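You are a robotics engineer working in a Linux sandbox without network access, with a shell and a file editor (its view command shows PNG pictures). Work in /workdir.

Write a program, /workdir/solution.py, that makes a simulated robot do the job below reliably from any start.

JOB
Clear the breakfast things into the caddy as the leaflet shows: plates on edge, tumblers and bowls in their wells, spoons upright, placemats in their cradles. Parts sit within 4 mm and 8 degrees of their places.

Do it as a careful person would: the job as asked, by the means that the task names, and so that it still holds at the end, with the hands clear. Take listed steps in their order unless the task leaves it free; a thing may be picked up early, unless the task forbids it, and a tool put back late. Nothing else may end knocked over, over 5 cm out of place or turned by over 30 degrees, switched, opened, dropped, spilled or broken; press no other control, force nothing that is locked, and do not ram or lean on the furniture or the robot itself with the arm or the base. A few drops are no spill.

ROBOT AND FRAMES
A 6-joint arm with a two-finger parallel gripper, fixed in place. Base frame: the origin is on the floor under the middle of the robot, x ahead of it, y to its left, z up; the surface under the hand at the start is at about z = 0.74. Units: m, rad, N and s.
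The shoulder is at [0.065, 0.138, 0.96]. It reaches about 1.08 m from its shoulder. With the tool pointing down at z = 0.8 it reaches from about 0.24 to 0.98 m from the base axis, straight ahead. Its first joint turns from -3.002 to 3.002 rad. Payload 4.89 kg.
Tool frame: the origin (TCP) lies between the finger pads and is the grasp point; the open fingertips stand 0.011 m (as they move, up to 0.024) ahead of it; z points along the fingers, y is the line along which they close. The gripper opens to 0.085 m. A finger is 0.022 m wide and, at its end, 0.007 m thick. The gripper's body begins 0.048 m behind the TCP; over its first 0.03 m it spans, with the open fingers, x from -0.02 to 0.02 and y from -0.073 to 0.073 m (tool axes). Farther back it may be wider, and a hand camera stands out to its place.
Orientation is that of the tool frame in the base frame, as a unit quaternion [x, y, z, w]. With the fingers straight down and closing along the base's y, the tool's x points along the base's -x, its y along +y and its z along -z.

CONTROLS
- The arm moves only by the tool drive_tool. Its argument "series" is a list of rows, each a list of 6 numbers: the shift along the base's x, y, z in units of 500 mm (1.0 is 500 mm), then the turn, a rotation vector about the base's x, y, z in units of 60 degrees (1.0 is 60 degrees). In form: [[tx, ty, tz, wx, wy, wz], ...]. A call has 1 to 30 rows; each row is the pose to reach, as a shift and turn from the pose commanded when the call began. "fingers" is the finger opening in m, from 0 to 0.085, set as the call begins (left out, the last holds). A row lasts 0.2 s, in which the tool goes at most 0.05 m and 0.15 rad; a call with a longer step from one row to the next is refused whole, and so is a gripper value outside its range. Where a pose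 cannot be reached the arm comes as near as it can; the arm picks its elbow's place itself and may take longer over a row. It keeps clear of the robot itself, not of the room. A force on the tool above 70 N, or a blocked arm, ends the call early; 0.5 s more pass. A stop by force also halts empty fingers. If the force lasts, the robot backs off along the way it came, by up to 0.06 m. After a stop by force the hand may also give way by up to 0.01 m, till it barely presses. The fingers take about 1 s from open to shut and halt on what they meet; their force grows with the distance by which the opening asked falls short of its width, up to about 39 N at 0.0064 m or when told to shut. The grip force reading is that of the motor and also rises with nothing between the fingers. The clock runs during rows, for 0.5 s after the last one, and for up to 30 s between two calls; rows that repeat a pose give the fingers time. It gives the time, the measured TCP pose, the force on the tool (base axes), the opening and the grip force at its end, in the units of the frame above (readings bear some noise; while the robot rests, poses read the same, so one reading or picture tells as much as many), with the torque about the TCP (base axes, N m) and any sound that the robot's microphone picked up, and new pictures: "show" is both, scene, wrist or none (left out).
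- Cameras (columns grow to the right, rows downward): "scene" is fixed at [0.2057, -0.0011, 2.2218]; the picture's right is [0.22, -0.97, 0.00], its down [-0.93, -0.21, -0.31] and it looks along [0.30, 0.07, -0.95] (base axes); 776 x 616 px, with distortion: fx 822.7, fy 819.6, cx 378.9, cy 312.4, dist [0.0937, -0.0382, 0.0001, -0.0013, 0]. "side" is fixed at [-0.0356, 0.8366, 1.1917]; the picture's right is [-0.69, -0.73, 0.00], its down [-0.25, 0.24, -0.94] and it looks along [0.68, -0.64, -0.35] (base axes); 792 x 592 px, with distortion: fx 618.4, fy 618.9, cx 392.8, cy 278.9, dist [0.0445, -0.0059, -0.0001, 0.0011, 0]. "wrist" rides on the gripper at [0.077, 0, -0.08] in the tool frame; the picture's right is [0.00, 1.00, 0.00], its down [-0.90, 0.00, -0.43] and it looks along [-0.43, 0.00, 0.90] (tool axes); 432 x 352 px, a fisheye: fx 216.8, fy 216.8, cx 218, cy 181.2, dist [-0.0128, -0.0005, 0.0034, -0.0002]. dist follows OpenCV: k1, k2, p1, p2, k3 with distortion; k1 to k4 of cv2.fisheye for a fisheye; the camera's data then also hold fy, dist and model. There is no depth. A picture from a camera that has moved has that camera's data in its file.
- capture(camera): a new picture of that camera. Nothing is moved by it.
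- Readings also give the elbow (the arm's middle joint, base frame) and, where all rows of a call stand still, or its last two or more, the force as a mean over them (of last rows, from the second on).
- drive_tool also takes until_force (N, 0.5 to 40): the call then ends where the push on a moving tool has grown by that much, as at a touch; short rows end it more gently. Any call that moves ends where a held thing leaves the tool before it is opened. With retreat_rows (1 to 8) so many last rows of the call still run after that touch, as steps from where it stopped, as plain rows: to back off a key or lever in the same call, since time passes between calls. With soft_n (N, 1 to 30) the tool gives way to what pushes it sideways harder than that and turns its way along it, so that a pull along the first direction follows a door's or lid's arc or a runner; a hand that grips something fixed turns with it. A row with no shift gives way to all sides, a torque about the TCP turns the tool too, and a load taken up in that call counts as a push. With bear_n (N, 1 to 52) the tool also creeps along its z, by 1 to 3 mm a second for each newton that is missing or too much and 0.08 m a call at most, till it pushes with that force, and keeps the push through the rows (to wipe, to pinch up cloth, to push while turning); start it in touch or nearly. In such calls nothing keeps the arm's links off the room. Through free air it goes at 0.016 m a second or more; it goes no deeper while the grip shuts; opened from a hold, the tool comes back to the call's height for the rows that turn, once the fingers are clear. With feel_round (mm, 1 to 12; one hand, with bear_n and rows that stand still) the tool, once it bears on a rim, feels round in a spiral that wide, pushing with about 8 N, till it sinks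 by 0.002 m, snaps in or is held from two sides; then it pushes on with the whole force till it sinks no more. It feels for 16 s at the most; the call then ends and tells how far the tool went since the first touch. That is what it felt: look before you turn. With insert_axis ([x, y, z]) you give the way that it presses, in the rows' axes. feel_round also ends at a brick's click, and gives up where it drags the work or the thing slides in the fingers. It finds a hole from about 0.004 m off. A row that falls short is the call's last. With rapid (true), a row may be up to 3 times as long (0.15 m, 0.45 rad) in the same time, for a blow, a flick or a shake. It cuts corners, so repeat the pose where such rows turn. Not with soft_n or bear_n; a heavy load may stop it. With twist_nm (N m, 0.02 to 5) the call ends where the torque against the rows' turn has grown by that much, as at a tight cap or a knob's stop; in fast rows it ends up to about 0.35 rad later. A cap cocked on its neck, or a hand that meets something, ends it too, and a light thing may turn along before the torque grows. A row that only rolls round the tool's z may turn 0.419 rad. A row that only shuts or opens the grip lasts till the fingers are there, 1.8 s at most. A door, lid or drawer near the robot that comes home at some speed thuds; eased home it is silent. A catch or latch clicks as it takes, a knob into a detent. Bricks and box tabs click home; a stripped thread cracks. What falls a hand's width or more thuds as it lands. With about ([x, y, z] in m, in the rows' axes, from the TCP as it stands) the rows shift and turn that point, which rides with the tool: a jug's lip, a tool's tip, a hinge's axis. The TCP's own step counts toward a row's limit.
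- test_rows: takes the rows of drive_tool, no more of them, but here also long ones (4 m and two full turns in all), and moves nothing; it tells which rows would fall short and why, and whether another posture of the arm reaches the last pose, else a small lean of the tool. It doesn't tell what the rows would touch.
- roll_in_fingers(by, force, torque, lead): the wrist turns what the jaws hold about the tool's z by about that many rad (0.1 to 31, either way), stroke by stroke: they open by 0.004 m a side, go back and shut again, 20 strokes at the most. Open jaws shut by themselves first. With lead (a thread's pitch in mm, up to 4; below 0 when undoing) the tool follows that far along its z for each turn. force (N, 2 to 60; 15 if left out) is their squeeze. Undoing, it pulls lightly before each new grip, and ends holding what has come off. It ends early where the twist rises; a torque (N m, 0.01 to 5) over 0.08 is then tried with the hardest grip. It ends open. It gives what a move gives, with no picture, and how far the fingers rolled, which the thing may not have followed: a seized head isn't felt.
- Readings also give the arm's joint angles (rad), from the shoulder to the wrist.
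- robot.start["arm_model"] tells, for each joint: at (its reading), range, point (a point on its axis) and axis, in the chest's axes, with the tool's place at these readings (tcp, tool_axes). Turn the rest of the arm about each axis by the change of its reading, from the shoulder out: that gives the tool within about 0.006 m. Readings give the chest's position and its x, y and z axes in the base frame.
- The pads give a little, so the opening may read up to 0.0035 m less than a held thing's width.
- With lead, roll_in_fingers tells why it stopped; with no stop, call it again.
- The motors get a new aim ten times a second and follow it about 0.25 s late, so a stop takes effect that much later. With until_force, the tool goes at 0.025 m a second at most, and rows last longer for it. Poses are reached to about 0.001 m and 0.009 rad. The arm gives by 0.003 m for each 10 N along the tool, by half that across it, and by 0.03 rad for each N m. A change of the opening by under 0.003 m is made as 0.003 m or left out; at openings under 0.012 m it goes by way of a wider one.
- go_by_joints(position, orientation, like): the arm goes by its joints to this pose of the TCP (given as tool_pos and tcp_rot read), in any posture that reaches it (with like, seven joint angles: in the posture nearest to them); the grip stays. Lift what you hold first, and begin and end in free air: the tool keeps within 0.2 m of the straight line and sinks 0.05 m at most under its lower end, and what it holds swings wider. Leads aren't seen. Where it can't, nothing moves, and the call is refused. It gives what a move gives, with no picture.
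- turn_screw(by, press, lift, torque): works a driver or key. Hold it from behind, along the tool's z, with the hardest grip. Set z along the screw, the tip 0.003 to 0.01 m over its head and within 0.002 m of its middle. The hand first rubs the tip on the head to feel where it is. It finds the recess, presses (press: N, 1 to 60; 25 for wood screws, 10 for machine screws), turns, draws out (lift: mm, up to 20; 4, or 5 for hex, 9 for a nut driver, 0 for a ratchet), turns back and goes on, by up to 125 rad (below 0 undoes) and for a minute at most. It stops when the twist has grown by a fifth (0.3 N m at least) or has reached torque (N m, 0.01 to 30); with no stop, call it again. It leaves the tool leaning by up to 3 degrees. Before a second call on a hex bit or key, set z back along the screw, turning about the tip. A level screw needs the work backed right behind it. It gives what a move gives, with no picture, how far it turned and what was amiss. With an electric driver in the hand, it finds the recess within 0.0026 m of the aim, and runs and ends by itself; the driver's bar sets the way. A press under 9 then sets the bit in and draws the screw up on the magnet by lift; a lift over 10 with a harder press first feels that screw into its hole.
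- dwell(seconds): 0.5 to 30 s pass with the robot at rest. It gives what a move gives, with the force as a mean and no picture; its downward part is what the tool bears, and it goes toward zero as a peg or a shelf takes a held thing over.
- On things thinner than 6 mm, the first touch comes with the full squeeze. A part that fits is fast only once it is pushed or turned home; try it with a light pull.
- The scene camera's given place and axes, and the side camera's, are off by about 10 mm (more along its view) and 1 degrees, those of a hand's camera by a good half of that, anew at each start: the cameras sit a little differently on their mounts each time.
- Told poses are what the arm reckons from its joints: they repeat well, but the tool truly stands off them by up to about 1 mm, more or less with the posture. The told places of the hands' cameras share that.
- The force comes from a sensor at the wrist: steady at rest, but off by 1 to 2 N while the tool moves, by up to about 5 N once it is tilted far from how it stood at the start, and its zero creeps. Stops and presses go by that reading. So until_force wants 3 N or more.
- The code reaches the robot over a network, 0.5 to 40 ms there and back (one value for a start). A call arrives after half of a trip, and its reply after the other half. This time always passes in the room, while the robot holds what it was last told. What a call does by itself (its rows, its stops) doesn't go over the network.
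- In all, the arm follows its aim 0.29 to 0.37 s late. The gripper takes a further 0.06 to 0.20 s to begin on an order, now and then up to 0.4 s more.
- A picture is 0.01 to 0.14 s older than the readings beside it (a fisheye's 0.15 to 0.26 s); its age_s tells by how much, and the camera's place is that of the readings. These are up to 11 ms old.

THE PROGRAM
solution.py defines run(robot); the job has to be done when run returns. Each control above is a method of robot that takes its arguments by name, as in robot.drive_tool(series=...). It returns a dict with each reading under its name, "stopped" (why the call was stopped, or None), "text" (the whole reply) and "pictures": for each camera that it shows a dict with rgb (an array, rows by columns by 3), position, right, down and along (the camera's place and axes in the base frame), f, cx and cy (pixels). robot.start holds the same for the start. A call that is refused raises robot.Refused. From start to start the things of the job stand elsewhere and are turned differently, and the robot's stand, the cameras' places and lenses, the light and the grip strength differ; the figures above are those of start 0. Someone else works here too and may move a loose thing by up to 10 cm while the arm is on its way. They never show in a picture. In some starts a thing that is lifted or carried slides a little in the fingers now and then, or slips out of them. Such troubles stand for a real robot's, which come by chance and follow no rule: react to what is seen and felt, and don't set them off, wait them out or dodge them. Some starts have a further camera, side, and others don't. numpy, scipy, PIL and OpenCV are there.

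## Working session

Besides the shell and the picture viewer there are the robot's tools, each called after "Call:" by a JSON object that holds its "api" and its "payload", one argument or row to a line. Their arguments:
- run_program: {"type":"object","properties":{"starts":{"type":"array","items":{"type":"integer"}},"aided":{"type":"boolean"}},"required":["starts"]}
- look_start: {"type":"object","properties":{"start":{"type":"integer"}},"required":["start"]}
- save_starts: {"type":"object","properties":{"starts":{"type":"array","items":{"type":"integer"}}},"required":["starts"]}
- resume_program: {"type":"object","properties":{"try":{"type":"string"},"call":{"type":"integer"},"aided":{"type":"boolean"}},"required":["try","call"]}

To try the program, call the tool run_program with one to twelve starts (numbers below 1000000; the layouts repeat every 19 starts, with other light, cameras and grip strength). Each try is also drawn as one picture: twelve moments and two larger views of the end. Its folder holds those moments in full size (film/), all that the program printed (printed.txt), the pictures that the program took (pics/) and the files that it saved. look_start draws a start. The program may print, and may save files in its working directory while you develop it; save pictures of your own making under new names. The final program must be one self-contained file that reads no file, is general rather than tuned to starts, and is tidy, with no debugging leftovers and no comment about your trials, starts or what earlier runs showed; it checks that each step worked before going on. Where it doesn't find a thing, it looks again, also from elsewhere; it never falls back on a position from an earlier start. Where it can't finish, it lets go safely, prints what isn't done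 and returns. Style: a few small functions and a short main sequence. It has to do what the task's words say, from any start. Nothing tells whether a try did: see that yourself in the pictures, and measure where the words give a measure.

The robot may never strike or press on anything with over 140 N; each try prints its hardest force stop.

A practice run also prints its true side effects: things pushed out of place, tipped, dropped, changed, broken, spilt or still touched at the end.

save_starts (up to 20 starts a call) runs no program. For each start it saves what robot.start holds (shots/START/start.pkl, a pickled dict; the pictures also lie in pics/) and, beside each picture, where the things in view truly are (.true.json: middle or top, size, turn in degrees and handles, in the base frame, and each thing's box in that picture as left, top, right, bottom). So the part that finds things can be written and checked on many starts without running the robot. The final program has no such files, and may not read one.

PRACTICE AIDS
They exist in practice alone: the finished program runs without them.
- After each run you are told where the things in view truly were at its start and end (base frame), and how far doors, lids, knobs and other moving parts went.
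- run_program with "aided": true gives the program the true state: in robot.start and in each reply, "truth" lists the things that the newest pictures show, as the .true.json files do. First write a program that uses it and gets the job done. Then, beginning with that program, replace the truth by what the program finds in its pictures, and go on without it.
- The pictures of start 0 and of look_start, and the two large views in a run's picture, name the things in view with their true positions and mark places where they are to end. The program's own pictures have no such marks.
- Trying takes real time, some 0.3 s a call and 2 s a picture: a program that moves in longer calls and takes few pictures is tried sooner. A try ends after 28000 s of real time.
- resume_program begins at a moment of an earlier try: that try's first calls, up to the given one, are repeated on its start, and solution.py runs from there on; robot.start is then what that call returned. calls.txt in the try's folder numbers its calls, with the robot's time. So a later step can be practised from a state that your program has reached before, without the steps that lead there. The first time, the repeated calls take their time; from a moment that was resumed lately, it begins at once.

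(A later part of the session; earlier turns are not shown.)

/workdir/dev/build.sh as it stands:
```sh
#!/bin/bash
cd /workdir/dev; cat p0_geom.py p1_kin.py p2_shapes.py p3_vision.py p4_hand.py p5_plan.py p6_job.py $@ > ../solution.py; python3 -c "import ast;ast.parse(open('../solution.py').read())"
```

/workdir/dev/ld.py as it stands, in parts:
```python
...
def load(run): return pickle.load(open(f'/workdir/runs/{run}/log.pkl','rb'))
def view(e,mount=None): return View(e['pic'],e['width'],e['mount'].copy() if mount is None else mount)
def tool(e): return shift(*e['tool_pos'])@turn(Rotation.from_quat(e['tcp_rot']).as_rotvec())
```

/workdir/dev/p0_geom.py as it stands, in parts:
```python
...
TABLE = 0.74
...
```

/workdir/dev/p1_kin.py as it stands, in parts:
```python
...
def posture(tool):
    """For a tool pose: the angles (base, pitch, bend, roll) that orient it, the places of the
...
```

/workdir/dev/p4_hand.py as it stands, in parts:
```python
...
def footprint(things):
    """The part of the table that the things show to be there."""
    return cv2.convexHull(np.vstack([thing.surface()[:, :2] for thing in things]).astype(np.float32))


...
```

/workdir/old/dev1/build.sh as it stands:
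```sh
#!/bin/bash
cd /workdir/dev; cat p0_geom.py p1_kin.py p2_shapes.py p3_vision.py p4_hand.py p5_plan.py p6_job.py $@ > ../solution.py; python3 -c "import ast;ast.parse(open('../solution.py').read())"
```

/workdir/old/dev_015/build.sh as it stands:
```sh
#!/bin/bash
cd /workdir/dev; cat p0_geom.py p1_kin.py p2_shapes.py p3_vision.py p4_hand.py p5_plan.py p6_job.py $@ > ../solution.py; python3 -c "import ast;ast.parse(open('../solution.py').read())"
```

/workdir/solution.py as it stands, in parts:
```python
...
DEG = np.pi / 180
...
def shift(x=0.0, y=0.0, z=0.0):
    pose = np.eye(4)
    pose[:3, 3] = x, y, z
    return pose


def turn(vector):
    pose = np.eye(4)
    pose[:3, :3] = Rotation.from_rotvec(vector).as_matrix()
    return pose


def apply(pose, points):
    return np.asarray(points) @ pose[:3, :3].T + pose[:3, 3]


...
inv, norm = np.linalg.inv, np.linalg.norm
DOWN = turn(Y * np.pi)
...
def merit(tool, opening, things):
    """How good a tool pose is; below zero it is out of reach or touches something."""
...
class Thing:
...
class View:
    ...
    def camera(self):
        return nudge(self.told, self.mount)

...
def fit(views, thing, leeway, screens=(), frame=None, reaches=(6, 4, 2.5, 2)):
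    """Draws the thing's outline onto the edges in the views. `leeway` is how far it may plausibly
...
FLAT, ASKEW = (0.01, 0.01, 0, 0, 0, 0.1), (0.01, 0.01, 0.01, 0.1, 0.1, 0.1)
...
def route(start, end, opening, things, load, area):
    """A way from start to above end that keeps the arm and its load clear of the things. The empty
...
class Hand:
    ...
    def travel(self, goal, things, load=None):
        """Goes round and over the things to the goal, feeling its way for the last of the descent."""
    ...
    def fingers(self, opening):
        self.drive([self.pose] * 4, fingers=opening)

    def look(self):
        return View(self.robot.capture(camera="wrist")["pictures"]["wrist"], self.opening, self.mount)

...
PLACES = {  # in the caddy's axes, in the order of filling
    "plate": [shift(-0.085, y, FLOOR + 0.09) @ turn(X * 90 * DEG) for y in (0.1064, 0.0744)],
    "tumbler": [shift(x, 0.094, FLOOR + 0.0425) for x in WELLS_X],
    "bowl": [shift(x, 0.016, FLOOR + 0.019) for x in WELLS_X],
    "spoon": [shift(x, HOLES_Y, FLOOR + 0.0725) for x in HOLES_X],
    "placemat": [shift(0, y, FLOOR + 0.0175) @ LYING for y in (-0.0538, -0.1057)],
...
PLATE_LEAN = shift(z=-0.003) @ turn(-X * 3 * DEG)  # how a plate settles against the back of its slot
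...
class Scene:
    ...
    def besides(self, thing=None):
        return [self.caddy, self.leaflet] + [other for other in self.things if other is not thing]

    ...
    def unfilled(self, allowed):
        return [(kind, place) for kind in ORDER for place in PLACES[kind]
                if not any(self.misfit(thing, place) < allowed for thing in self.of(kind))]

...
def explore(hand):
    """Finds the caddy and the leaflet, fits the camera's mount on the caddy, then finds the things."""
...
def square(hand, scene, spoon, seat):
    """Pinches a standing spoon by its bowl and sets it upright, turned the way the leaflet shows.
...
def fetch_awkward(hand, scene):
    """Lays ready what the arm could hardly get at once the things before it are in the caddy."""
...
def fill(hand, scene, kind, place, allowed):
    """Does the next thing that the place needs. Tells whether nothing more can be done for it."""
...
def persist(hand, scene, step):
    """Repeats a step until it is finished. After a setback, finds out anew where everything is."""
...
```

```bash
cd /workdir && cat > dev/pv.py <<'EOF'


def _rack_views(hand, scene):
    poses = []
    for s in (1, -1):
        for dy, h in ((0.05, 0.215), (0.08, 0.215), (0.12, 0.215), (0.16, 0.215), (0.15, 0.15)):
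            poses.append(scene.caddy.pose @ shift(-0.085, 0.0904 + s * (dy - 0.077), 0.1018 + h - 0.08) @ turn(-Z * s * 90 * DEG) @ DOWN)
    print('RACK')
    hand.fingers(0.085)
    for pose in map(within_reach, poses):
        if merit(pose, 0.085, scene.besides()) > 0 and route(hand.pose, pose, 0.085, scene.besides(), None, hand.area):
            hand.travel(pose, scene.besides())
            hand.look()


def _run(robot):
    hand = Hand(robot)
    scene = explore(hand)
    persist(hand, scene, lambda _: fetch_awkward(hand, scene))
    for kind, place in scene.unfilled(1):
        persist(hand, scene, lambda attempt: fill(hand, scene, kind, place, 2.9 if kind == 'plate' else 2))
        if kind == 'plate':
            _rack_views(hand, scene)
    _rack_views(hand, scene)
EOF
dev/build.sh harness.py pv.py && tail -30 solution.py | head -5
```

```text
        print('END t=%.0f cpu=%.0f' % (p.last['time_s'], _tm.process_time()))
        _sys.stdout.close(); _sys.stdout = out
        for l in open('trace.txt'):
            if l.startswith(('Look', 'Not')): _S.setdefault('said', []).append(l[:90].strip())
        import collections; print(dict(collections.Counter(_S.get('said', []))))
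```

Call:
{"api": "run_program", "payload": {
  "starts": [190,198,201,203,207,193],
  "aided": true
}}

```text
start 190: the program ran to its end; ended at 121 s after 45 calls; force stops 0; side effects: none; picture: runs/031_start190/film.png
truly, at the start (base frame, m): clearing caddy middle [0.636, 0.168, 0.784], turned 175.0 degrees; breakfast plate middle [0.582, 0.428, 0.75], turned -86.0 degrees; steel curry bowl middle [0.924, 0.411, 0.759], turned 92.0 degrees; steel tumbler middle [0.727, 0.485, 0.782], turned -95.0 degrees; breakfast spoon middle [0.838, 0.447, 0.746], turned 76.0 degrees; rolled placemat middle [0.709, 0.597, 0.757], turned -6.0 degrees; breakfast plate middle [0.551, -0.155, 0.75], turned -119.0 degrees; steel curry bowl middle [0.734, -0.141, 0.759], turned -106.0 degrees; steel tumbler middle [0.816, -0.04, 0.782], turned -40.0 degrees; breakfast spoon middle [0.836, -0.219, 0.746], turned -101.0 degrees; rolled placemat middle [0.628, -0.357, 0.757], turned 10.0 degrees
truly, at the end (base frame, m): clearing caddy middle [0.636, 0.168, 0.784], turned 175.0 degrees; breakfast plate middle [0.582, 0.428, 0.75], turned -86.0 degrees; steel curry bowl middle [0.924, 0.411, 0.759], turned 92.0 degrees; steel tumbler middle [0.727, 0.485, 0.782], turned -95.0 degrees; breakfast spoon middle [0.838, 0.447, 0.746], turned 76.0 degrees; rolled placemat middle [0.709, 0.597, 0.757], turned -6.0 degrees; breakfast plate middle [0.713, 0.052, 0.841], turned -172.0 degrees; steel curry bowl middle [0.734, -0.141, 0.759], turned -106.0 degrees; steel tumbler middle [0.816, -0.04, 0.782], turned -40.0 degrees; breakfast spoon middle [0.836, -0.219, 0.746], turned -101.0 degrees; rolled placemat middle [0.628, -0.357, 0.757], turned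 10.0 degrees; leaflet middle [0.998, 0.002, 0.873], turned -85.0 degrees
CRASH
{}

start 198: the program ran to its end; ended at 796 s after 361 calls; force stops 0; side effects: none; picture: runs/031_start198/film.png
truly, at the start (base frame, m): clearing caddy middle [0.559, -0.029, 0.784], turned 15.0 degrees; breakfast plate middle [0.453, 0.27, 0.75], turned -95.0 degrees; steel curry bowl middle [0.609, 0.277, 0.759], turned -80.0 degrees; steel tumbler middle [0.85, 0.142, 0.782], turned 164.0 degrees; breakfast spoon middle [0.733, 0.297, 0.746], turned 71.0 degrees; rolled placemat middle [0.596, 0.412, 0.757], turned 1.0 degrees; breakfast plate middle [0.475, -0.335, 0.75], turned -20.0 degrees; steel curry bowl middle [0.642, -0.3, 0.759], turned -92.0 degrees; steel tumbler middle [0.498, -0.584, 0.782], turned 147.0 degrees; breakfast spoon middle [0.73, -0.325, 0.746], turned -80.0 degrees; rolled placemat middle [0.515, -0.486, 0.757], turned 1.0 degrees; leaflet middle [0.891, -0.156, 0.873], turned -93.0 degrees
truly, at the end (base frame, m): clearing caddy middle [0.559, -0.029, 0.784], turned 15.0 degrees; breakfast plate middle [0.457, 0.024, 0.841], turned -162.0 degrees; steel curry bowl middle [0.686, 0.02, 0.771], turned -82.0 degrees; steel tumbler middle [0.666, 0.095, 0.794], turned 159.0 degrees; breakfast spoon middle [0.513, -0.032, 0.824], turned 110.0 degrees; rolled placemat middle [0.57, -0.081, 0.769], turned 15.0 degrees; breakfast plate middle [0.451, 0.056, 0.841], turned 15.0 degrees; steel curry bowl middle [0.609, 0.002, 0.771], turned -96.0 degrees; steel tumbler middle [0.59, 0.077, 0.794], turned -165.0 degrees; breakfast spoon middle [0.437, -0.055, 0.824], turned 109.0 degrees; rolled placemat middle [0.586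, -0.131, 0.769], turned 15.0 degrees; leaflet middle [0.891, -0.156, 0.873], turned -93.0 degrees
{'Looking again: the fingers did not get hold of the plate': 1, 'Looking again: stopped in row 21: the held thing left the tool; the commanded pose is now': 1}

start 201: the program ran to its end; ended at 688 s after 331 calls; force stops 0; side effects: none; picture: runs/031_start201/film.png
truly, at the start (base frame, m): clearing caddy middle [0.492, 0.082, 0.784], turned 88.0 degrees; breakfast plate middle [0.447, 0.383, 0.75], turned -91.0 degrees; steel curry bowl middle [0.864, 0.373, 0.759], turned -126.0 degrees; steel tumbler middle [0.601, 0.369, 0.782], turned -94.0 degrees; breakfast spoon middle [0.757, 0.298, 0.746], turned 95.0 degrees; rolled placemat middle [0.551, 0.54, 0.757], turned -6.0 degrees; breakfast plate middle [0.466, -0.216, 0.75], turned -6.0 degrees; steel curry bowl middle [0.634, -0.164, 0.759], turned -97.0 degrees; steel tumbler middle [0.636, -0.302, 0.782], turned -87.0 degrees; breakfast spoon middle [0.715, -0.217, 0.746], turned -88.0 degrees; rolled placemat middle [0.496, -0.421, 0.757], turned 19.0 degrees
truly, at the end (base frame, m): clearing caddy middle [0.492, 0.082, 0.784], turned 88.0 degrees; breakfast plate middle [0.412, -0.002, 0.841], turned -90.0 degrees; steel curry bowl middle [0.48, 0.216, 0.771], turned -129.0 degrees; steel tumbler middle [0.402, 0.219, 0.794], turned -96.0 degrees; breakfast spoon middle [0.484, 0.037, 0.824], turned -174.0 degrees; rolled placemat middle [0.545, 0.082, 0.769], turned -92.0 degrees; breakfast plate middle [0.38, 0.001, 0.841], turned -86.0 degrees; steel curry bowl middle [0.477, 0.139, 0.771], turned -98.0 degrees; steel tumbler middle [0.399, 0.144, 0.794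], turned -94.0 degrees; breakfast spoon middle [0.481, -0.042, 0.824], turned -173.0 degrees; rolled placemat middle [0.598, 0.08, 0.769], turned 88.0 degrees; leaflet middle [0.884, -0.047, 0.873], turned -99.0 degrees
{}

start 203: the program ran to its end; ended at 822 s after 357 calls; force stops 0; side effects: none; picture: runs/031_start203/film.png
truly, at the start (base frame, m): clearing caddy middle [0.758, 0.07, 0.784], turned -90.0 degrees; breakfast plate middle [0.681, 0.365, 0.75], turned -5.0 degrees; steel curry bowl middle [0.958, 0.169, 0.759], turned 167.0 degrees; steel tumbler middle [0.838, 0.352, 0.782], turned -114.0 degrees; breakfast spoon middle [0.95, 0.364, 0.746], turned 123.0 degrees; rolled placemat middle [0.831, 0.529, 0.757], turned 12.0 degrees; breakfast plate middle [0.675, -0.235, 0.75], turned -20.0 degrees; steel curry bowl middle [0.841, -0.213, 0.759], turned -91.0 degrees; steel tumbler middle [0.846, -0.325, 0.782], turned -91.0 degrees; breakfast spoon middle [0.949, -0.204, 0.746], turned -84.0 degrees; rolled placemat middle [0.769, -0.406, 0.757], turned -2.0 degrees
truly, at the end (base frame, m): clearing caddy middle [0.757, 0.07, 0.784], turned -90.0 degrees; breakfast plate middle [0.867, 0.155, 0.841], turned -92.0 degrees; steel curry bowl middle [0.774, 0.012, 0.771], turned 152.0 degrees; steel tumbler middle [0.852, 0.011, 0.794], turned -113.0 degrees; breakfast spoon middle [0.764, 0.194, 0.824], turned 10.0 degrees; rolled placemat middle [0.651, 0.072, 0.769], turned 91.0 degrees; breakfast plate middle [0.835, 0.154, 0.841], turned 91.0 degrees; steel curry bowl middle [0.773, -0.066, 0.771], turned -91.0 degrees; steel tumbler middle [0.851, -0.066, 0.794], turned -88.0 degrees; breakfast spoon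 middle [0.766, 0.114, 0.824], turned 4.0 degrees; rolled placemat middle [0.703, 0.072, 0.769], turned 90.0 degrees; leaflet middle [1.1, -0.105, 0.873], turned -93.0 degrees
{'Looking again: the fingers did not get hold of the bowl': 1, 'Looking again: the tumbler is not where it was': 1}

start 207: the program ran to its end; ended at 765 s after 370 calls; force stops 0; side effects: none; picture: runs/031_start207/film.png
truly, at the start (base frame, m): clearing caddy middle [0.626, 0.039, 0.784], turned -169.0 degrees; breakfast plate middle [0.51, 0.325, 0.75], turned -92.0 degrees; steel curry bowl middle [0.681, 0.32, 0.759], turned -85.0 degrees; steel tumbler middle [0.572, 0.549, 0.782], turned 22.0 degrees; breakfast spoon middle [0.826, 0.298, 0.746], turned 62.0 degrees; rolled placemat middle [0.575, 0.462, 0.757], turned 0.0 degrees; breakfast plate middle [0.524, -0.302, 0.75], turned -90.0 degrees; steel curry bowl middle [0.689, -0.204, 0.759], turned -91.0 degrees; steel tumbler middle [0.673, -0.349, 0.782], turned -58.0 degrees; breakfast spoon middle [0.801, -0.312, 0.746], turned -89.0 degrees; rolled placemat middle [0.591, -0.458, 0.757], turned -10.0 degrees
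truly, at the end (base frame, m): clearing caddy middle [0.626, 0.039, 0.784], turned -169.0 degrees; breakfast plate middle [0.731, -0.052, 0.841], turned -161.0 degrees; steel curry bowl middle [0.572, 0.012, 0.771], turned -89.0 degrees; steel tumbler middle [0.586, -0.065, 0.794], turned 19.0 degrees; breakfast spoon middle [0.749, 0.055, 0.824], turned -70.0 degrees; rolled placemat middle [0.606, 0.142, 0.769], turned 11.0 degrees; breakfast plate middle [0.725, -0.021, 0.841], turned 8.0 degrees; steel curry bowl middle [0.495, -0.003, 0.771], turned -93.0 degrees; steel tumbler middle [0.508, -0.079, 0.794], turned -62.0 degrees; breakfast spoon middle [0.671, 0.035, 0.825], turned -94.0 degrees; rolled placemat middle [0.617, 0.091, 0.769], turned 11.0 degrees; leaflet middle [0.945, -0.053, 0.873], turned -88.0 degrees
{'Looking again: stopped in row 6: the held thing left the tool; the commanded pose is now t': 1}

start 193: the program ran to its end; ended at 667 s after 307 calls; force stops 0; side effects: none; picture: runs/031_start193/film.png
truly, at the start (base frame, m): clearing caddy middle [0.723, 0.024, 0.784], turned -91.0 degrees; breakfast plate middle [0.657, 0.325, 0.75], turned -83.0 degrees; steel curry bowl middle [0.825, 0.315, 0.759], turned -34.0 degrees; steel tumbler middle [0.916, 0.191, 0.782], turned -162.0 degrees; breakfast spoon middle [1.023, 0.259, 0.746], turned 105.0 degrees; rolled placemat middle [0.805, 0.513, 0.757], turned -6.0 degrees; breakfast plate middle [0.675, -0.285, 0.75], turned -20.0 degrees; steel curry bowl middle [0.839, -0.214, 0.759], turned -86.0 degrees; steel tumbler middle [0.841, -0.371, 0.782], turned -104.0 degrees; breakfast spoon middle [0.933, -0.259, 0.746], turned -110.0 degrees;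 rolled placemat middle [0.755, -0.482, 0.757], turned 14.0 degrees
truly, at the end (base frame, m): clearing caddy middle [0.723, 0.024, 0.784], turned -91.0 degrees; breakfast plate middle [0.834, 0.109, 0.841], turned -99.0 degrees; steel curry bowl middle [0.738, -0.035, 0.771], turned -37.0 degrees; steel tumbler middle [0.816, -0.036, 0.794], turned 153.0 degrees; breakfast spoon middle [0.732, 0.148, 0.824], turned 8.0 degrees; rolled placemat middle [0.617, 0.025, 0.769], turned -91.0 degrees; breakfast plate middle [0.802, 0.108, 0.842], turned 87.0 degrees; steel curry bowl middle [0.737, -0.113, 0.771], turned -96.0 degrees; steel tumbler middle [0.815, -0.114, 0.794], turned -108.0 degrees; breakfast spoon middle [0.732, 0.069, 0.825], turned -1.0 degrees; rolled placemat middle [0.671, 0.025, 0.769], turned 89.0 degrees; leaflet middle [1.103, -0.152, 0.873], turned -85.0 degrees
{}
```

```bash
cd /workdir && cp old/solution_029.py solution.py && tail -22 runs/031_start190/trace.txt; cat > dev/px5.py <<'EOF'
exec(open('/workdir/dev/ld.py').read())
import sys
def groups(run):
    log=load(run); G=[]; prev=-9
    for i,e in enumerate(log):
        if e['by']=='_rack_views':
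            if i!=prev+1: G.append([])
            G[-1].append(e); prev=i
    return G
def truths(g):
    K=[Thing(k,p) for k,p in g[0]['known']]; C=K[0].pose; out=[]
    for j,p in enumerate(PLACES['plate']):
        seat=C@p@PLATE_LEAN
        T=[np.array(t['centre']) for e in g for t in e['truth'] if 'plate' in t['name'] and norm(np.array(t['centre'])-seat[:3,3])<.008]
        if T: out.append((j,seat,1000*(np.mean(T,0)-seat[:3,3])@C[:3,0],[k for k in K if norm((k.pose-seat)[:3,3])>.012]))
    return C,out
if __name__=='__main__':
  for run in sorted(glob.glob('/workdir/runs/031*')):
    run=os.path.basename(run)
    for g in groups(run):
        C,T=truths(g)
        for j,seat,tx,scr in T:
            o=''
            for e in g:
                v=view(e); s=fit([v],Thing('plate',seat),(0.005,0,0.0005,0,0.005,0),scr,seat)
                cam=apply(inv(C),v.camera[:3,3])
                o+=' %3.0f:%4.1f'%(100*(cam[1]-.0904),1000*(s.pose-seat)[:3,3]@C[:3,0]-tx)
            print(run[-3:],j,'%4.1f |'%tx,o)
EOF
python3 dev/px5.py
```

```text
RACK
    [call 45] out of reach, approached as far as the arm can: row 1 (row 1: the arm  F=[1.8, 1.3, -0.1] w=0.0851
Traceback (most recent call last):
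  File "solution.py", line 1179, in run
    try: _run(p)
         ~~~~^^^
  File "solution.py", line 1210, in _run
    _rack_views(hand, scene)
    ~~~~~~~~~~~^^^^^^^^^^^^^
  File "solution.py", line 1199, in _rack_views
    hand.travel(pose, scene.besides())
    ~~~~~~~~~~~^^^^^^^^^^^^^^^^^^^^^^^
  File "solution.py", line 1173, in _travel
    _trav(s, goal, things, load)
    ~~~~~^^^^^^^^^^^^^^^^^^^^^^^
  File "solution.py", line 569, in travel
    self.move(*path, pace=0.02 if load else 0.035)
    ~~~~~~~~~^^^^^^^^^^^^^^^^^^^^^^^^^^^^^^^^^^^^^
  File "solution.py", line 557, in move
    raise Setback(self.stopped)
<run_path>.Setback: the arm fell short
END t=121 cpu=28
193 0 -1.3 |   -6:-0.9  -9:-0.7 -13:-0.2 -17: 0.6 -16: 1.4
193 0 -1.3 |   -6:-1.6  -9:-0.3 -13:-0.1 -17: 0.1 -16: 1.5
193 1  0.2 |   -6: 0.0  -9: 0.4 -13: 0.1 -17: 0.0 -16: 0.1
193 0 -1.3 |   -6:-0.3  -9:-0.5 -13: 0.2 -17: 0.1 -16: 1.4
193 1  0.2 |   -6:-0.3  -9: 0.0 -13: 0.1 -17: 0.1 -16:-0.6
198 0  1.9 |    4:-0.3   7: 0.4  11:-1.4  15:-0.5  14:-1.6  -4:-0.5  -7:-0.4 -11: 0.1 -15: 0.2 -14:-6.0
198 0  1.9 |    4:-1.5   7: 0.2  11:-2.0  15:-3.6  14:-5.1  -4:-0.7  -7:-0.6 -11:-0.5 -15:-0.5 -14:-0.8
198 1  0.7 |    4: 0.1   7:-0.2  11: 0.2  15:-2.8  14:-2.7  -4:-0.5  -7:-0.7 -11:-0.5 -15: 0.2 -14:-0.5
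198 0  2.8 |    4:-0.2   7:-0.2  11:-1.7  15:-3.6  14:-5.2  -4:-0.7  -7:-0.3 -11:-0.6 -15:-0.3 -14:-5.8
198 1  0.5 |    4: 1.3   7: 1.1  11: 1.2  15:-1.3  14:-1.7  -4: 0.5  -7: 0.3 -11: 0.4 -15: 0.4 -14: 0.1
201 0  0.6 |    5: 0.2   9: 0.6  12: 0.2  16: 0.9  16:-1.3  -5:-0.5  -8: 0.2 -12: 0.2 -16: 0.5 -15:-0.5
201 0  0.6 |    5: 0.1   8: 0.4  12:-0.0  16: 0.3  15:-0.9  -5:-0.3  -8: 0.3 -12: 0.2 -16:-0.1 -15:-0.2
201 1 -1.3 |    5: 0.7   8: 0.1  12: 1.5  16:-0.4  15: 3.4  -5: 0.0  -8: 0.0 -12:-0.2 -16: 0.5 -15:-0.4
201 0  0.6 |    5: 0.6   8: 0.0  12:-0.2  16:-0.5  16:-3.8  -5:-0.5  -8:-0.7 -12: 0.1 -16: 0.6 -15:-0.5
201 1 -1.3 |    5: 1.3   8: 0.5  12: 1.0  16: 2.3  16: 3.9  -5:-0.3  -8:-0.4 -12:-0.3 -16: 0.1 -15:-0.4
203 0  0.8 |   -5:-1.7  -8:-1.1 -12:-0.4 -16:-0.7 -15: 5.6
203 0  0.8 |   -5:-1.1  -8:-0.9 -12:-0.7 -16:-0.7 -15: 4.6
203 1  1.8 |   -5:-1.2  -8:-0.3 -12:-0.2 -16:-0.5 -15:-1.5
203 0  0.7 |   -5:-1.2  -8:-0.8 -12:-0.3 -16:-1.1 -15: 4.8
203 1  1.6 |   -5:-0.4  -8:-0.4 -12: 0.1 -16:-0.0 -15:-1.2
207 0 -2.4 |    5: 0.6   8: 0.2  12: 0.3  16: 0.8  15:-1.8  -5:-2.1  -8: 4.9 -12: 0.7 -16: 0.4 -15:-0.0
207 0 -2.4 |    5: 0.6   8: 0.8  12:-1.8  16:-2.6  15:-3.7  -5:-0.7  -8: 5.5 -12: 0.2 -16: 0.7 -15:-0.4
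207 1 -2.3 |    5: 0.4   8:-0.4  12: 1.1  16: 1.9  15:-0.9  -5: 1.0  -8: 0.8 -12:-0.3 -16: 0.7 -15: 0.8
207 0 -2.4 |    5:-0.1   8: 0.2  12:-1.3  16:-2.4  15:-3.5  -5:-2.1  -8:-1.4 -12: 0.7 -16: 0.6 -15: 0.6
207 1 -2.3 |    5: 0.7   8: 0.4  12: 1.0  16: 1.9  15:-2.6  -5: 0.4  -8: 0.5 -12:-0.7 -16: 0.4 -15: 0.9
```

```bash
cd /workdir && tail -5 runs/031_start190/calls.txt | cut -c1-1500; python3 - <<'EOF'
exec(open('/workdir/dev/ld.py').read())
log=load('031_start190'); e=log[-1]; t=tool(e); K=[Thing(k,p) for k,p in e['known']]
print(t, posture(t)[0]/DEG, posture(t)[2])
C=K[0].pose
for s in (1,-1):
    g=C@shift(-0.085,0.0904+s*(0.05-0.077),0.1018+0.135)@turn(-Z*s*90*DEG)@DOWN
    print(s,posture(g)[0]/DEG,posture(g)[2])
    seat=C@PLACES['plate'][0]@PLATE_LEAN
    P=route(t,g,.085,K+[Thing('plate',seat)],None,footprint(K))
    for p in P[:8]: print('   ',p[:3,3].round(3).tolist(),(posture(p)[0]/DEG).round(0),round(posture(p)[2],3))
EOF
```

```text
41 115.2 s drive_tool
42 116.9 s drive_tool
43 117.0 s capture
44 119.5 s drive_tool
45 120.6 s drive_tool
[[-1.    0.04 -0.09  0.72]
 [ 0.09  0.37 -0.92  0.1 ]
 [-0.   -0.93 -0.37  0.95]
 [ 0.    0.    0.    1.  ]] [ 15.5   41.64 -60.2  -45.9 ] 0.12374494410279069
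1 [-3.22  0.    0.   88.32] 0.19676366914063304
    [0.717, 0.103, 0.945] [ 16.  42. -60. -46.] 0.124
    [0.717, 0.103, 0.947] [ 16.  32. -61. -37.] 0.143
    [0.717, 0.103, 0.948] [ 15.  23. -60. -27.] 0.151
    [0.717, 0.103, 0.949] [ 15.  13. -59. -18.] 0.173
    [0.717, 0.102, 0.95] [ 15.   5. -57.  -9.] 0.208
    [0.717, 0.102, 0.952] [ 14.  -2. -54.  -1.] 0.233
    [0.717, 0.102, 0.953] [ 13.  -8. -51.   6.] 0.247
    [0.717, 0.102, 0.954] [ 13. -13. -47.  13.] 0.259
-1 [ -8.02   0.     0.   -86.88] 0.2062997611030849
    [0.717, 0.103, 0.945] [ 16.  42. -60. -46.] 0.124
    [0.717, 0.101, 0.947] [ 15.  41. -57. -47.] 0.115
    [0.717, 0.098, 0.948] [ 14.  40. -53. -48.] 0.108
    [0.716, 0.096, 0.949] [ 13.  39. -50. -49.] 0.101
    [0.716, 0.093, 0.95] [ 12.  38. -46. -50.] 0.096
    [0.716, 0.091, 0.952] [ 11.  37. -43. -51.] 0.091
    [0.716, 0.088, 0.953] [ 10.  35. -40. -52.] 0.088
    [0.716, 0.086, 0.954] [  8.  34. -37. -53.] 0.086
```

```bash
cd /workdir && cat > dev/r190.py <<'EOF'


def run(robot):
    hand = Hand(robot)
    print(robot.start["text"])
    C = shift(0.636, 0.168, TABLE) @ turn(Z * 175 * DEG)
    things = [Thing("caddy", C), Thing("leaflet", shift(.998, .002, TABLE) @ turn(-Z * 85 * DEG)), Thing("plate", C @ PLACES["plate"][0] @ PLATE_LEAN)]
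    f = robot.drive_tool
    class P:
        Refused = robot.Refused
        def drive_tool(s, **k):
            r = f(**k); print(np.round(k["series"][:3], 3).tolist()); print(r["text"]); return r
    hand.robot = P()
    try:
        hand.travel(C @ shift(-0.085, 0.0904 + 0.05 - 0.077, 0.1018 + 0.135) @ turn(-Z * 90 * DEG) @ DOWN, things)
    except Setback as s:
        print(s)
EOF
dev/build.sh r190.py
```

```text
(no output)
```

Call:
{"api": "resume_program", "payload": {
  "try": "031_start190",
  "call": 44,
  "aided": true
}}

```text
start 190: the program ran to its end; ended at 120 s after 1 calls; force stops 0; side effects: none; picture: runs/032_start190/film.png
truly, at the start (base frame, m): clearing caddy middle [0.636, 0.168, 0.784], turned 175.0 degrees; breakfast plate middle [0.582, 0.428, 0.75], turned -86.0 degrees; steel curry bowl middle [0.924, 0.411, 0.759], turned 92.0 degrees; steel tumbler middle [0.727, 0.485, 0.782], turned -95.0 degrees; breakfast spoon middle [0.838, 0.447, 0.746], turned 76.0 degrees; rolled placemat middle [0.709, 0.597, 0.757], turned -6.0 degrees; breakfast plate middle [0.551, -0.155, 0.75], turned -119.0 degrees; steel curry bowl middle [0.734, -0.141, 0.759], turned -106.0 degrees; steel tumbler middle [0.816, -0.04, 0.782], turned -40.0 degrees; breakfast spoon middle [0.836, -0.219, 0.746], turned -101.0 degrees; rolled placemat middle [0.628, -0.357, 0.757], turned 10.0 degrees
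truly, at the end (base frame, m): clearing caddy middle [0.636, 0.168, 0.784], turned 175.0 degrees; breakfast plate middle [0.582, 0.428, 0.75], turned -86.0 degrees; steel curry bowl middle [0.924, 0.411, 0.759], turned 92.0 degrees; steel tumbler middle [0.727, 0.485, 0.782], turned -95.0 degrees; breakfast spoon middle [0.838, 0.447, 0.746], turned 76.0 degrees; rolled placemat middle [0.709, 0.597, 0.757], turned -6.0 degrees; breakfast plate middle [0.713, 0.052, 0.841], turned -172.0 degrees; steel curry bowl middle [0.734, -0.141, 0.759], turned -106.0 degrees; steel tumbler middle [0.816, -0.04, 0.782], turned -40.0 degrees; breakfast spoon middle [0.836, -0.219, 0.746], turned -101.0 degrees; rolled placemat middle [0.628, -0.357, 0.757], turned 10.0 degrees; leaflet middle [0.998, 0.002, 0.873], turned -85.0 degrees
time_s: 119.5
tool_pos: [0.7171, 0.1032, 0.9451]
tcp_rot: [0.04, 0.827, -0.56, -0.025]
force: [1.7, 0.9, 0.0]
mean force: [1.55, 1.06, -0.06]
wrist_torque: [-0.04, -0.04, -0.1]
width: 0.0851
grasp_force: 0.0
joint angles: [0.271, 0.803, 0.0, 1.173, 1.248, 2.621, 0.801]
elbow: [0.353, 0.088, 1.2549]
joints allow a turn about the tool's z of: [2.269, -2.618]
chest position: [0.0, 0.0, 0.96]
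chest axes: [[1.0, 0.0, 0.0], [0.0, 1.0, 0.0], [0.0, 0.0, 1.0]]
[[-0.0, -0.001, 0.004, 0.062, -0.016, 0.087], [-0.0, -0.001, 0.007, 0.125, -0.025, 0.173], [-0.001, -0.002, 0.011, 0.189, -0.027, 0.259]]
time_s: 120.5
tool_pos: [0.717, 0.1032, 0.9452]
tcp_rot: [0.038, 0.829, -0.557, -0.02]
force: [1.8, 1.4, -0.1]
wrist_torque: [-0.08, -0.02, -0.1]
width: 0.0851
grasp_force: 0.1
joint angles: [0.271, 0.792, 0.0, 1.19, 1.279, 2.623, 0.782]
elbow: [0.35, 0.0878, 1.2578]
out of reach, approached as far as the arm can: row 1 (row 1: the arm would meet the robot's body; short by 0.002 m and 0.105 rad)
joints allow a turn about the tool's z of: [2.269, -2.443]
chest position: [0.0, 0.0, 0.96]
chest axes: [[1.0, 0.0, 0.0], [0.0, 1.0, 0.0], [0.0, 0.0, 1.0]]
the arm fell short
```

```bash
cd /workdir && cp old/solution_029.py solution.py && cat dev/ed.py && mkdir -p old/src029 && cp dev/p[0-6]_*.py old/src029/ && cat > dev/px6.py <<'EOF'
__name__='x'
exec(open('/workdir/dev/px5.py').read())
E=collections=__import__('collections').defaultdict(list)
for run in sorted(glob.glob('/workdir/runs/031*')):
    run=os.path.basename(run)
    for g in groups(run):
        C,T=truths(g); V=[view(e) for e in g][-3:-1]
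        cad=fit(V,Thing('caddy',C),FLAT,[Thing(k,p) for k,p in g[0]['known']])
        dc=1000*(apply(inv(C),apply(cad.pose,(-.085,.09,0)))[0]+.085)
        for j,seat,tx,scr in T:
            o=''
            for name,vs in (('12',V[:1]),('16',V[1:]),('both',V)):
                o+=' | '+name
                for d in (-3,0,3):
                    st=Thing('plate',seat@shift((tx+d)/1000))
                    s=fit(vs,st,(0.005,0,0.0005,0,0.005,0),scr,st.pose); err=1000*(s.pose-seat)[:3,3]@C[:3,0]-tx
                    o+=' %4.1f'%err; E[name].append(err)
                o+=' (%.2f %.2f)'%(s.share,s.sight)
            print(run[-3:],j,'%4.1f'%tx,'caddy %4.1f'%dc,o)
for k,v in E.items(): print(k,np.sqrt(np.mean(np.square(v))),np.abs(v).max())
EOF
python3 dev/px6.py
```

```text
def sub(f,*pairs):
    s=open(f).read()
    for a,b in pairs:
        assert a in s,(f,a)
        s=s.replace(a,b)
    open(f,'w').write(s)
def cut(f,start,end,new):
    s=open(f).read(); a=s.index(start); b=s.index(end,a) if end else len(s)
    open(f,'w').write(s[:a]+new+s[b:])
193 0 -1.3 caddy  0.1  | 12 -0.3 -0.2 -0.1 (0.38 0.87) | 16  0.4  0.6  0.7 (0.48 0.96) | both  0.1  0.2  0.2 (0.44 1.83)
193 0 -1.3 caddy  0.2  | 12 -0.2 -0.2 -0.1 (0.41 0.75) | 16 -0.3 -0.0  0.4 (0.42 0.80) | both -0.2 -0.1 -0.0 (0.44 1.54)
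193 1  0.2 caddy  0.2  | 12  0.1  0.1  0.1 (0.40 0.96) | 16 -0.0  0.0  0.1 (0.53 0.87) | both -0.0  0.0  0.1 (0.56 1.82)
193 0 -1.3 caddy  0.2  | 12 -0.0  0.1  0.2 (0.50 0.74) | 16  0.1  0.1  0.2 (0.54 0.79) | both  0.0  0.1  0.1 (0.52 1.54)
193 1  0.2 caddy  0.2  | 12  0.1  0.1  0.1 (0.58 0.96) | 16  0.1  0.1  0.2 (0.64 0.84) | both -0.0  0.0  0.0 (0.65 1.80)
198 0  1.9 caddy -0.5  | 12  0.1  0.1  0.2 (0.19 0.84) | 16  0.1  0.1  0.3 (0.22 0.86) | both  0.1  0.1  0.2 (0.21 1.70)
198 0  1.9 caddy -0.2  | 12 -0.5 -0.4 -0.3 (0.39 0.67) | 16 -0.5 -0.4 -0.3 (0.48 0.73) | both -0.4 -0.3 -0.2 (0.45 1.40)
198 1  0.7 caddy -0.2  | 12 -0.5 -0.5 -0.5 (0.48 0.96) | 16  0.1  0.2  0.3 (0.61 0.80) | both -0.4 -0.4 -0.3 (0.53 1.76)
198 0  2.8 caddy  1.0  | 12 -0.6 -0.5 -0.4 (0.37 0.68) | 16 -0.3 -0.3 -0.2 (0.51 0.73) | both -0.3 -0.3 -0.3 (0.45 1.41)
198 1  0.5 caddy  1.0  | 12  0.4  0.4  0.4 (0.49 0.96) | 16  0.4  0.4  0.5 (0.60 0.80) | both  0.3  0.3  0.3 (0.53 1.76)
201 0  0.6 caddy  0.4  | 12 -0.3  0.3  0.8 (0.28 0.84) | 16  0.2  0.5  1.0 (0.44 0.96) | both  0.1  0.5  0.8 (0.36 1.79)
201 0  0.6 caddy  0.2  | 12  0.0  0.3  0.7 (0.39 0.68) | 16 -0.5  0.1  0.9 (0.51 0.79) | both  0.1  0.2  0.8 (0.47 1.48)
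201 1 -1.3 caddy  0.2  | 12 -0.3 -0.3 -0.2 (0.39 0.91) | 16  0.2  0.5  0.6 (0.60 0.86) | both -0.2 -0.2 -0.1 (0.46 1.77)
201 0  0.6 caddy  0.9  | 12 -0.4  0.3  0.5 (0.36 0.67) | 16  0.2  0.9  1.5 (0.50 0.80) | both  0.1  0.5  0.9 (0.44 1.46)
201 1 -1.3 caddy  0.9  | 12 -0.4 -0.3 -0.3 (0.41 0.92) | 16  0.0  0.1  0.1 (0.60 0.86) | both -0.2 -0.2 -0.1 (0.50 1.78)
203 0  0.8 caddy  0.4  | 12 -0.4 -0.3 -0.3 (0.29 0.85) | 16 -0.8 -0.7 -0.6 (0.50 0.85) | both -0.6 -0.5 -0.5 (0.41 1.70)
203 0  0.8 caddy  0.4  | 12 -0.9 -0.7 -0.1 (0.34 0.71) | 16 -0.7 -0.7 -0.6 (0.60 0.73) | both -0.9 -0.9 -0.8 (0.50 1.43)
203 1  1.8 caddy  0.4  | 12 -0.2 -0.2 -0.2 (0.40 0.92) | 16 -0.5 -0.4 -0.3 (0.48 0.83) | both -0.4 -0.4 -0.3 (0.54 1.75)
203 0  0.7 caddy  0.6  | 12 -0.4 -0.3 -0.2 (0.46 0.72) | 16 -1.2 -1.1 -1.1 (0.57 0.73) | both -0.9 -0.8 -0.7 (0.51 1.41)
203 1  1.6 caddy  0.6  | 12  0.1  0.1  0.1 (0.59 0.92) | 16 -0.1 -0.0  0.0 (0.62 0.86) | both -0.1 -0.1 -0.1 (0.62 1.79)
207 0 -2.4 caddy -0.4  | 12  0.5  0.6  0.7 (0.21 0.89) | 16  0.3  0.3  0.4 (0.35 0.96) | both  0.4  0.4  0.5 (0.29 1.85)
207 0 -2.4 caddy -0.5  | 12  0.1  0.2  0.3 (0.19 0.74) | 16  0.6  0.6  0.7 (0.46 0.79) | both  0.5  0.5  0.6 (0.32 1.54)
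207 1 -2.3 caddy -0.5  | 12 -0.7 -0.5 -0.2 (0.32 0.96) | 16  0.5  0.6  0.7 (0.54 0.88) | both  0.3  0.5  0.6 (0.48 1.84)
207 0 -2.4 caddy -0.0  | 12  0.5  0.6  0.7 (0.31 0.75) | 16  0.5  0.5  0.6 (0.34 0.80) | both  0.6  0.6  0.7 (0.35 1.54)
207 1 -2.3 caddy -0.0  | 12 -0.9 -0.7 -0.5 (0.36 0.96) | 16  0.3  0.4  0.4 (0.52 0.87) | both  0.1  0.1  0.2 (0.48 1.83)
12 0.4012267163003245 0.8585900475627524
16 0.5199685321142317 1.4792342085652113
both 0.4197733734882856 0.9418473751367259
```

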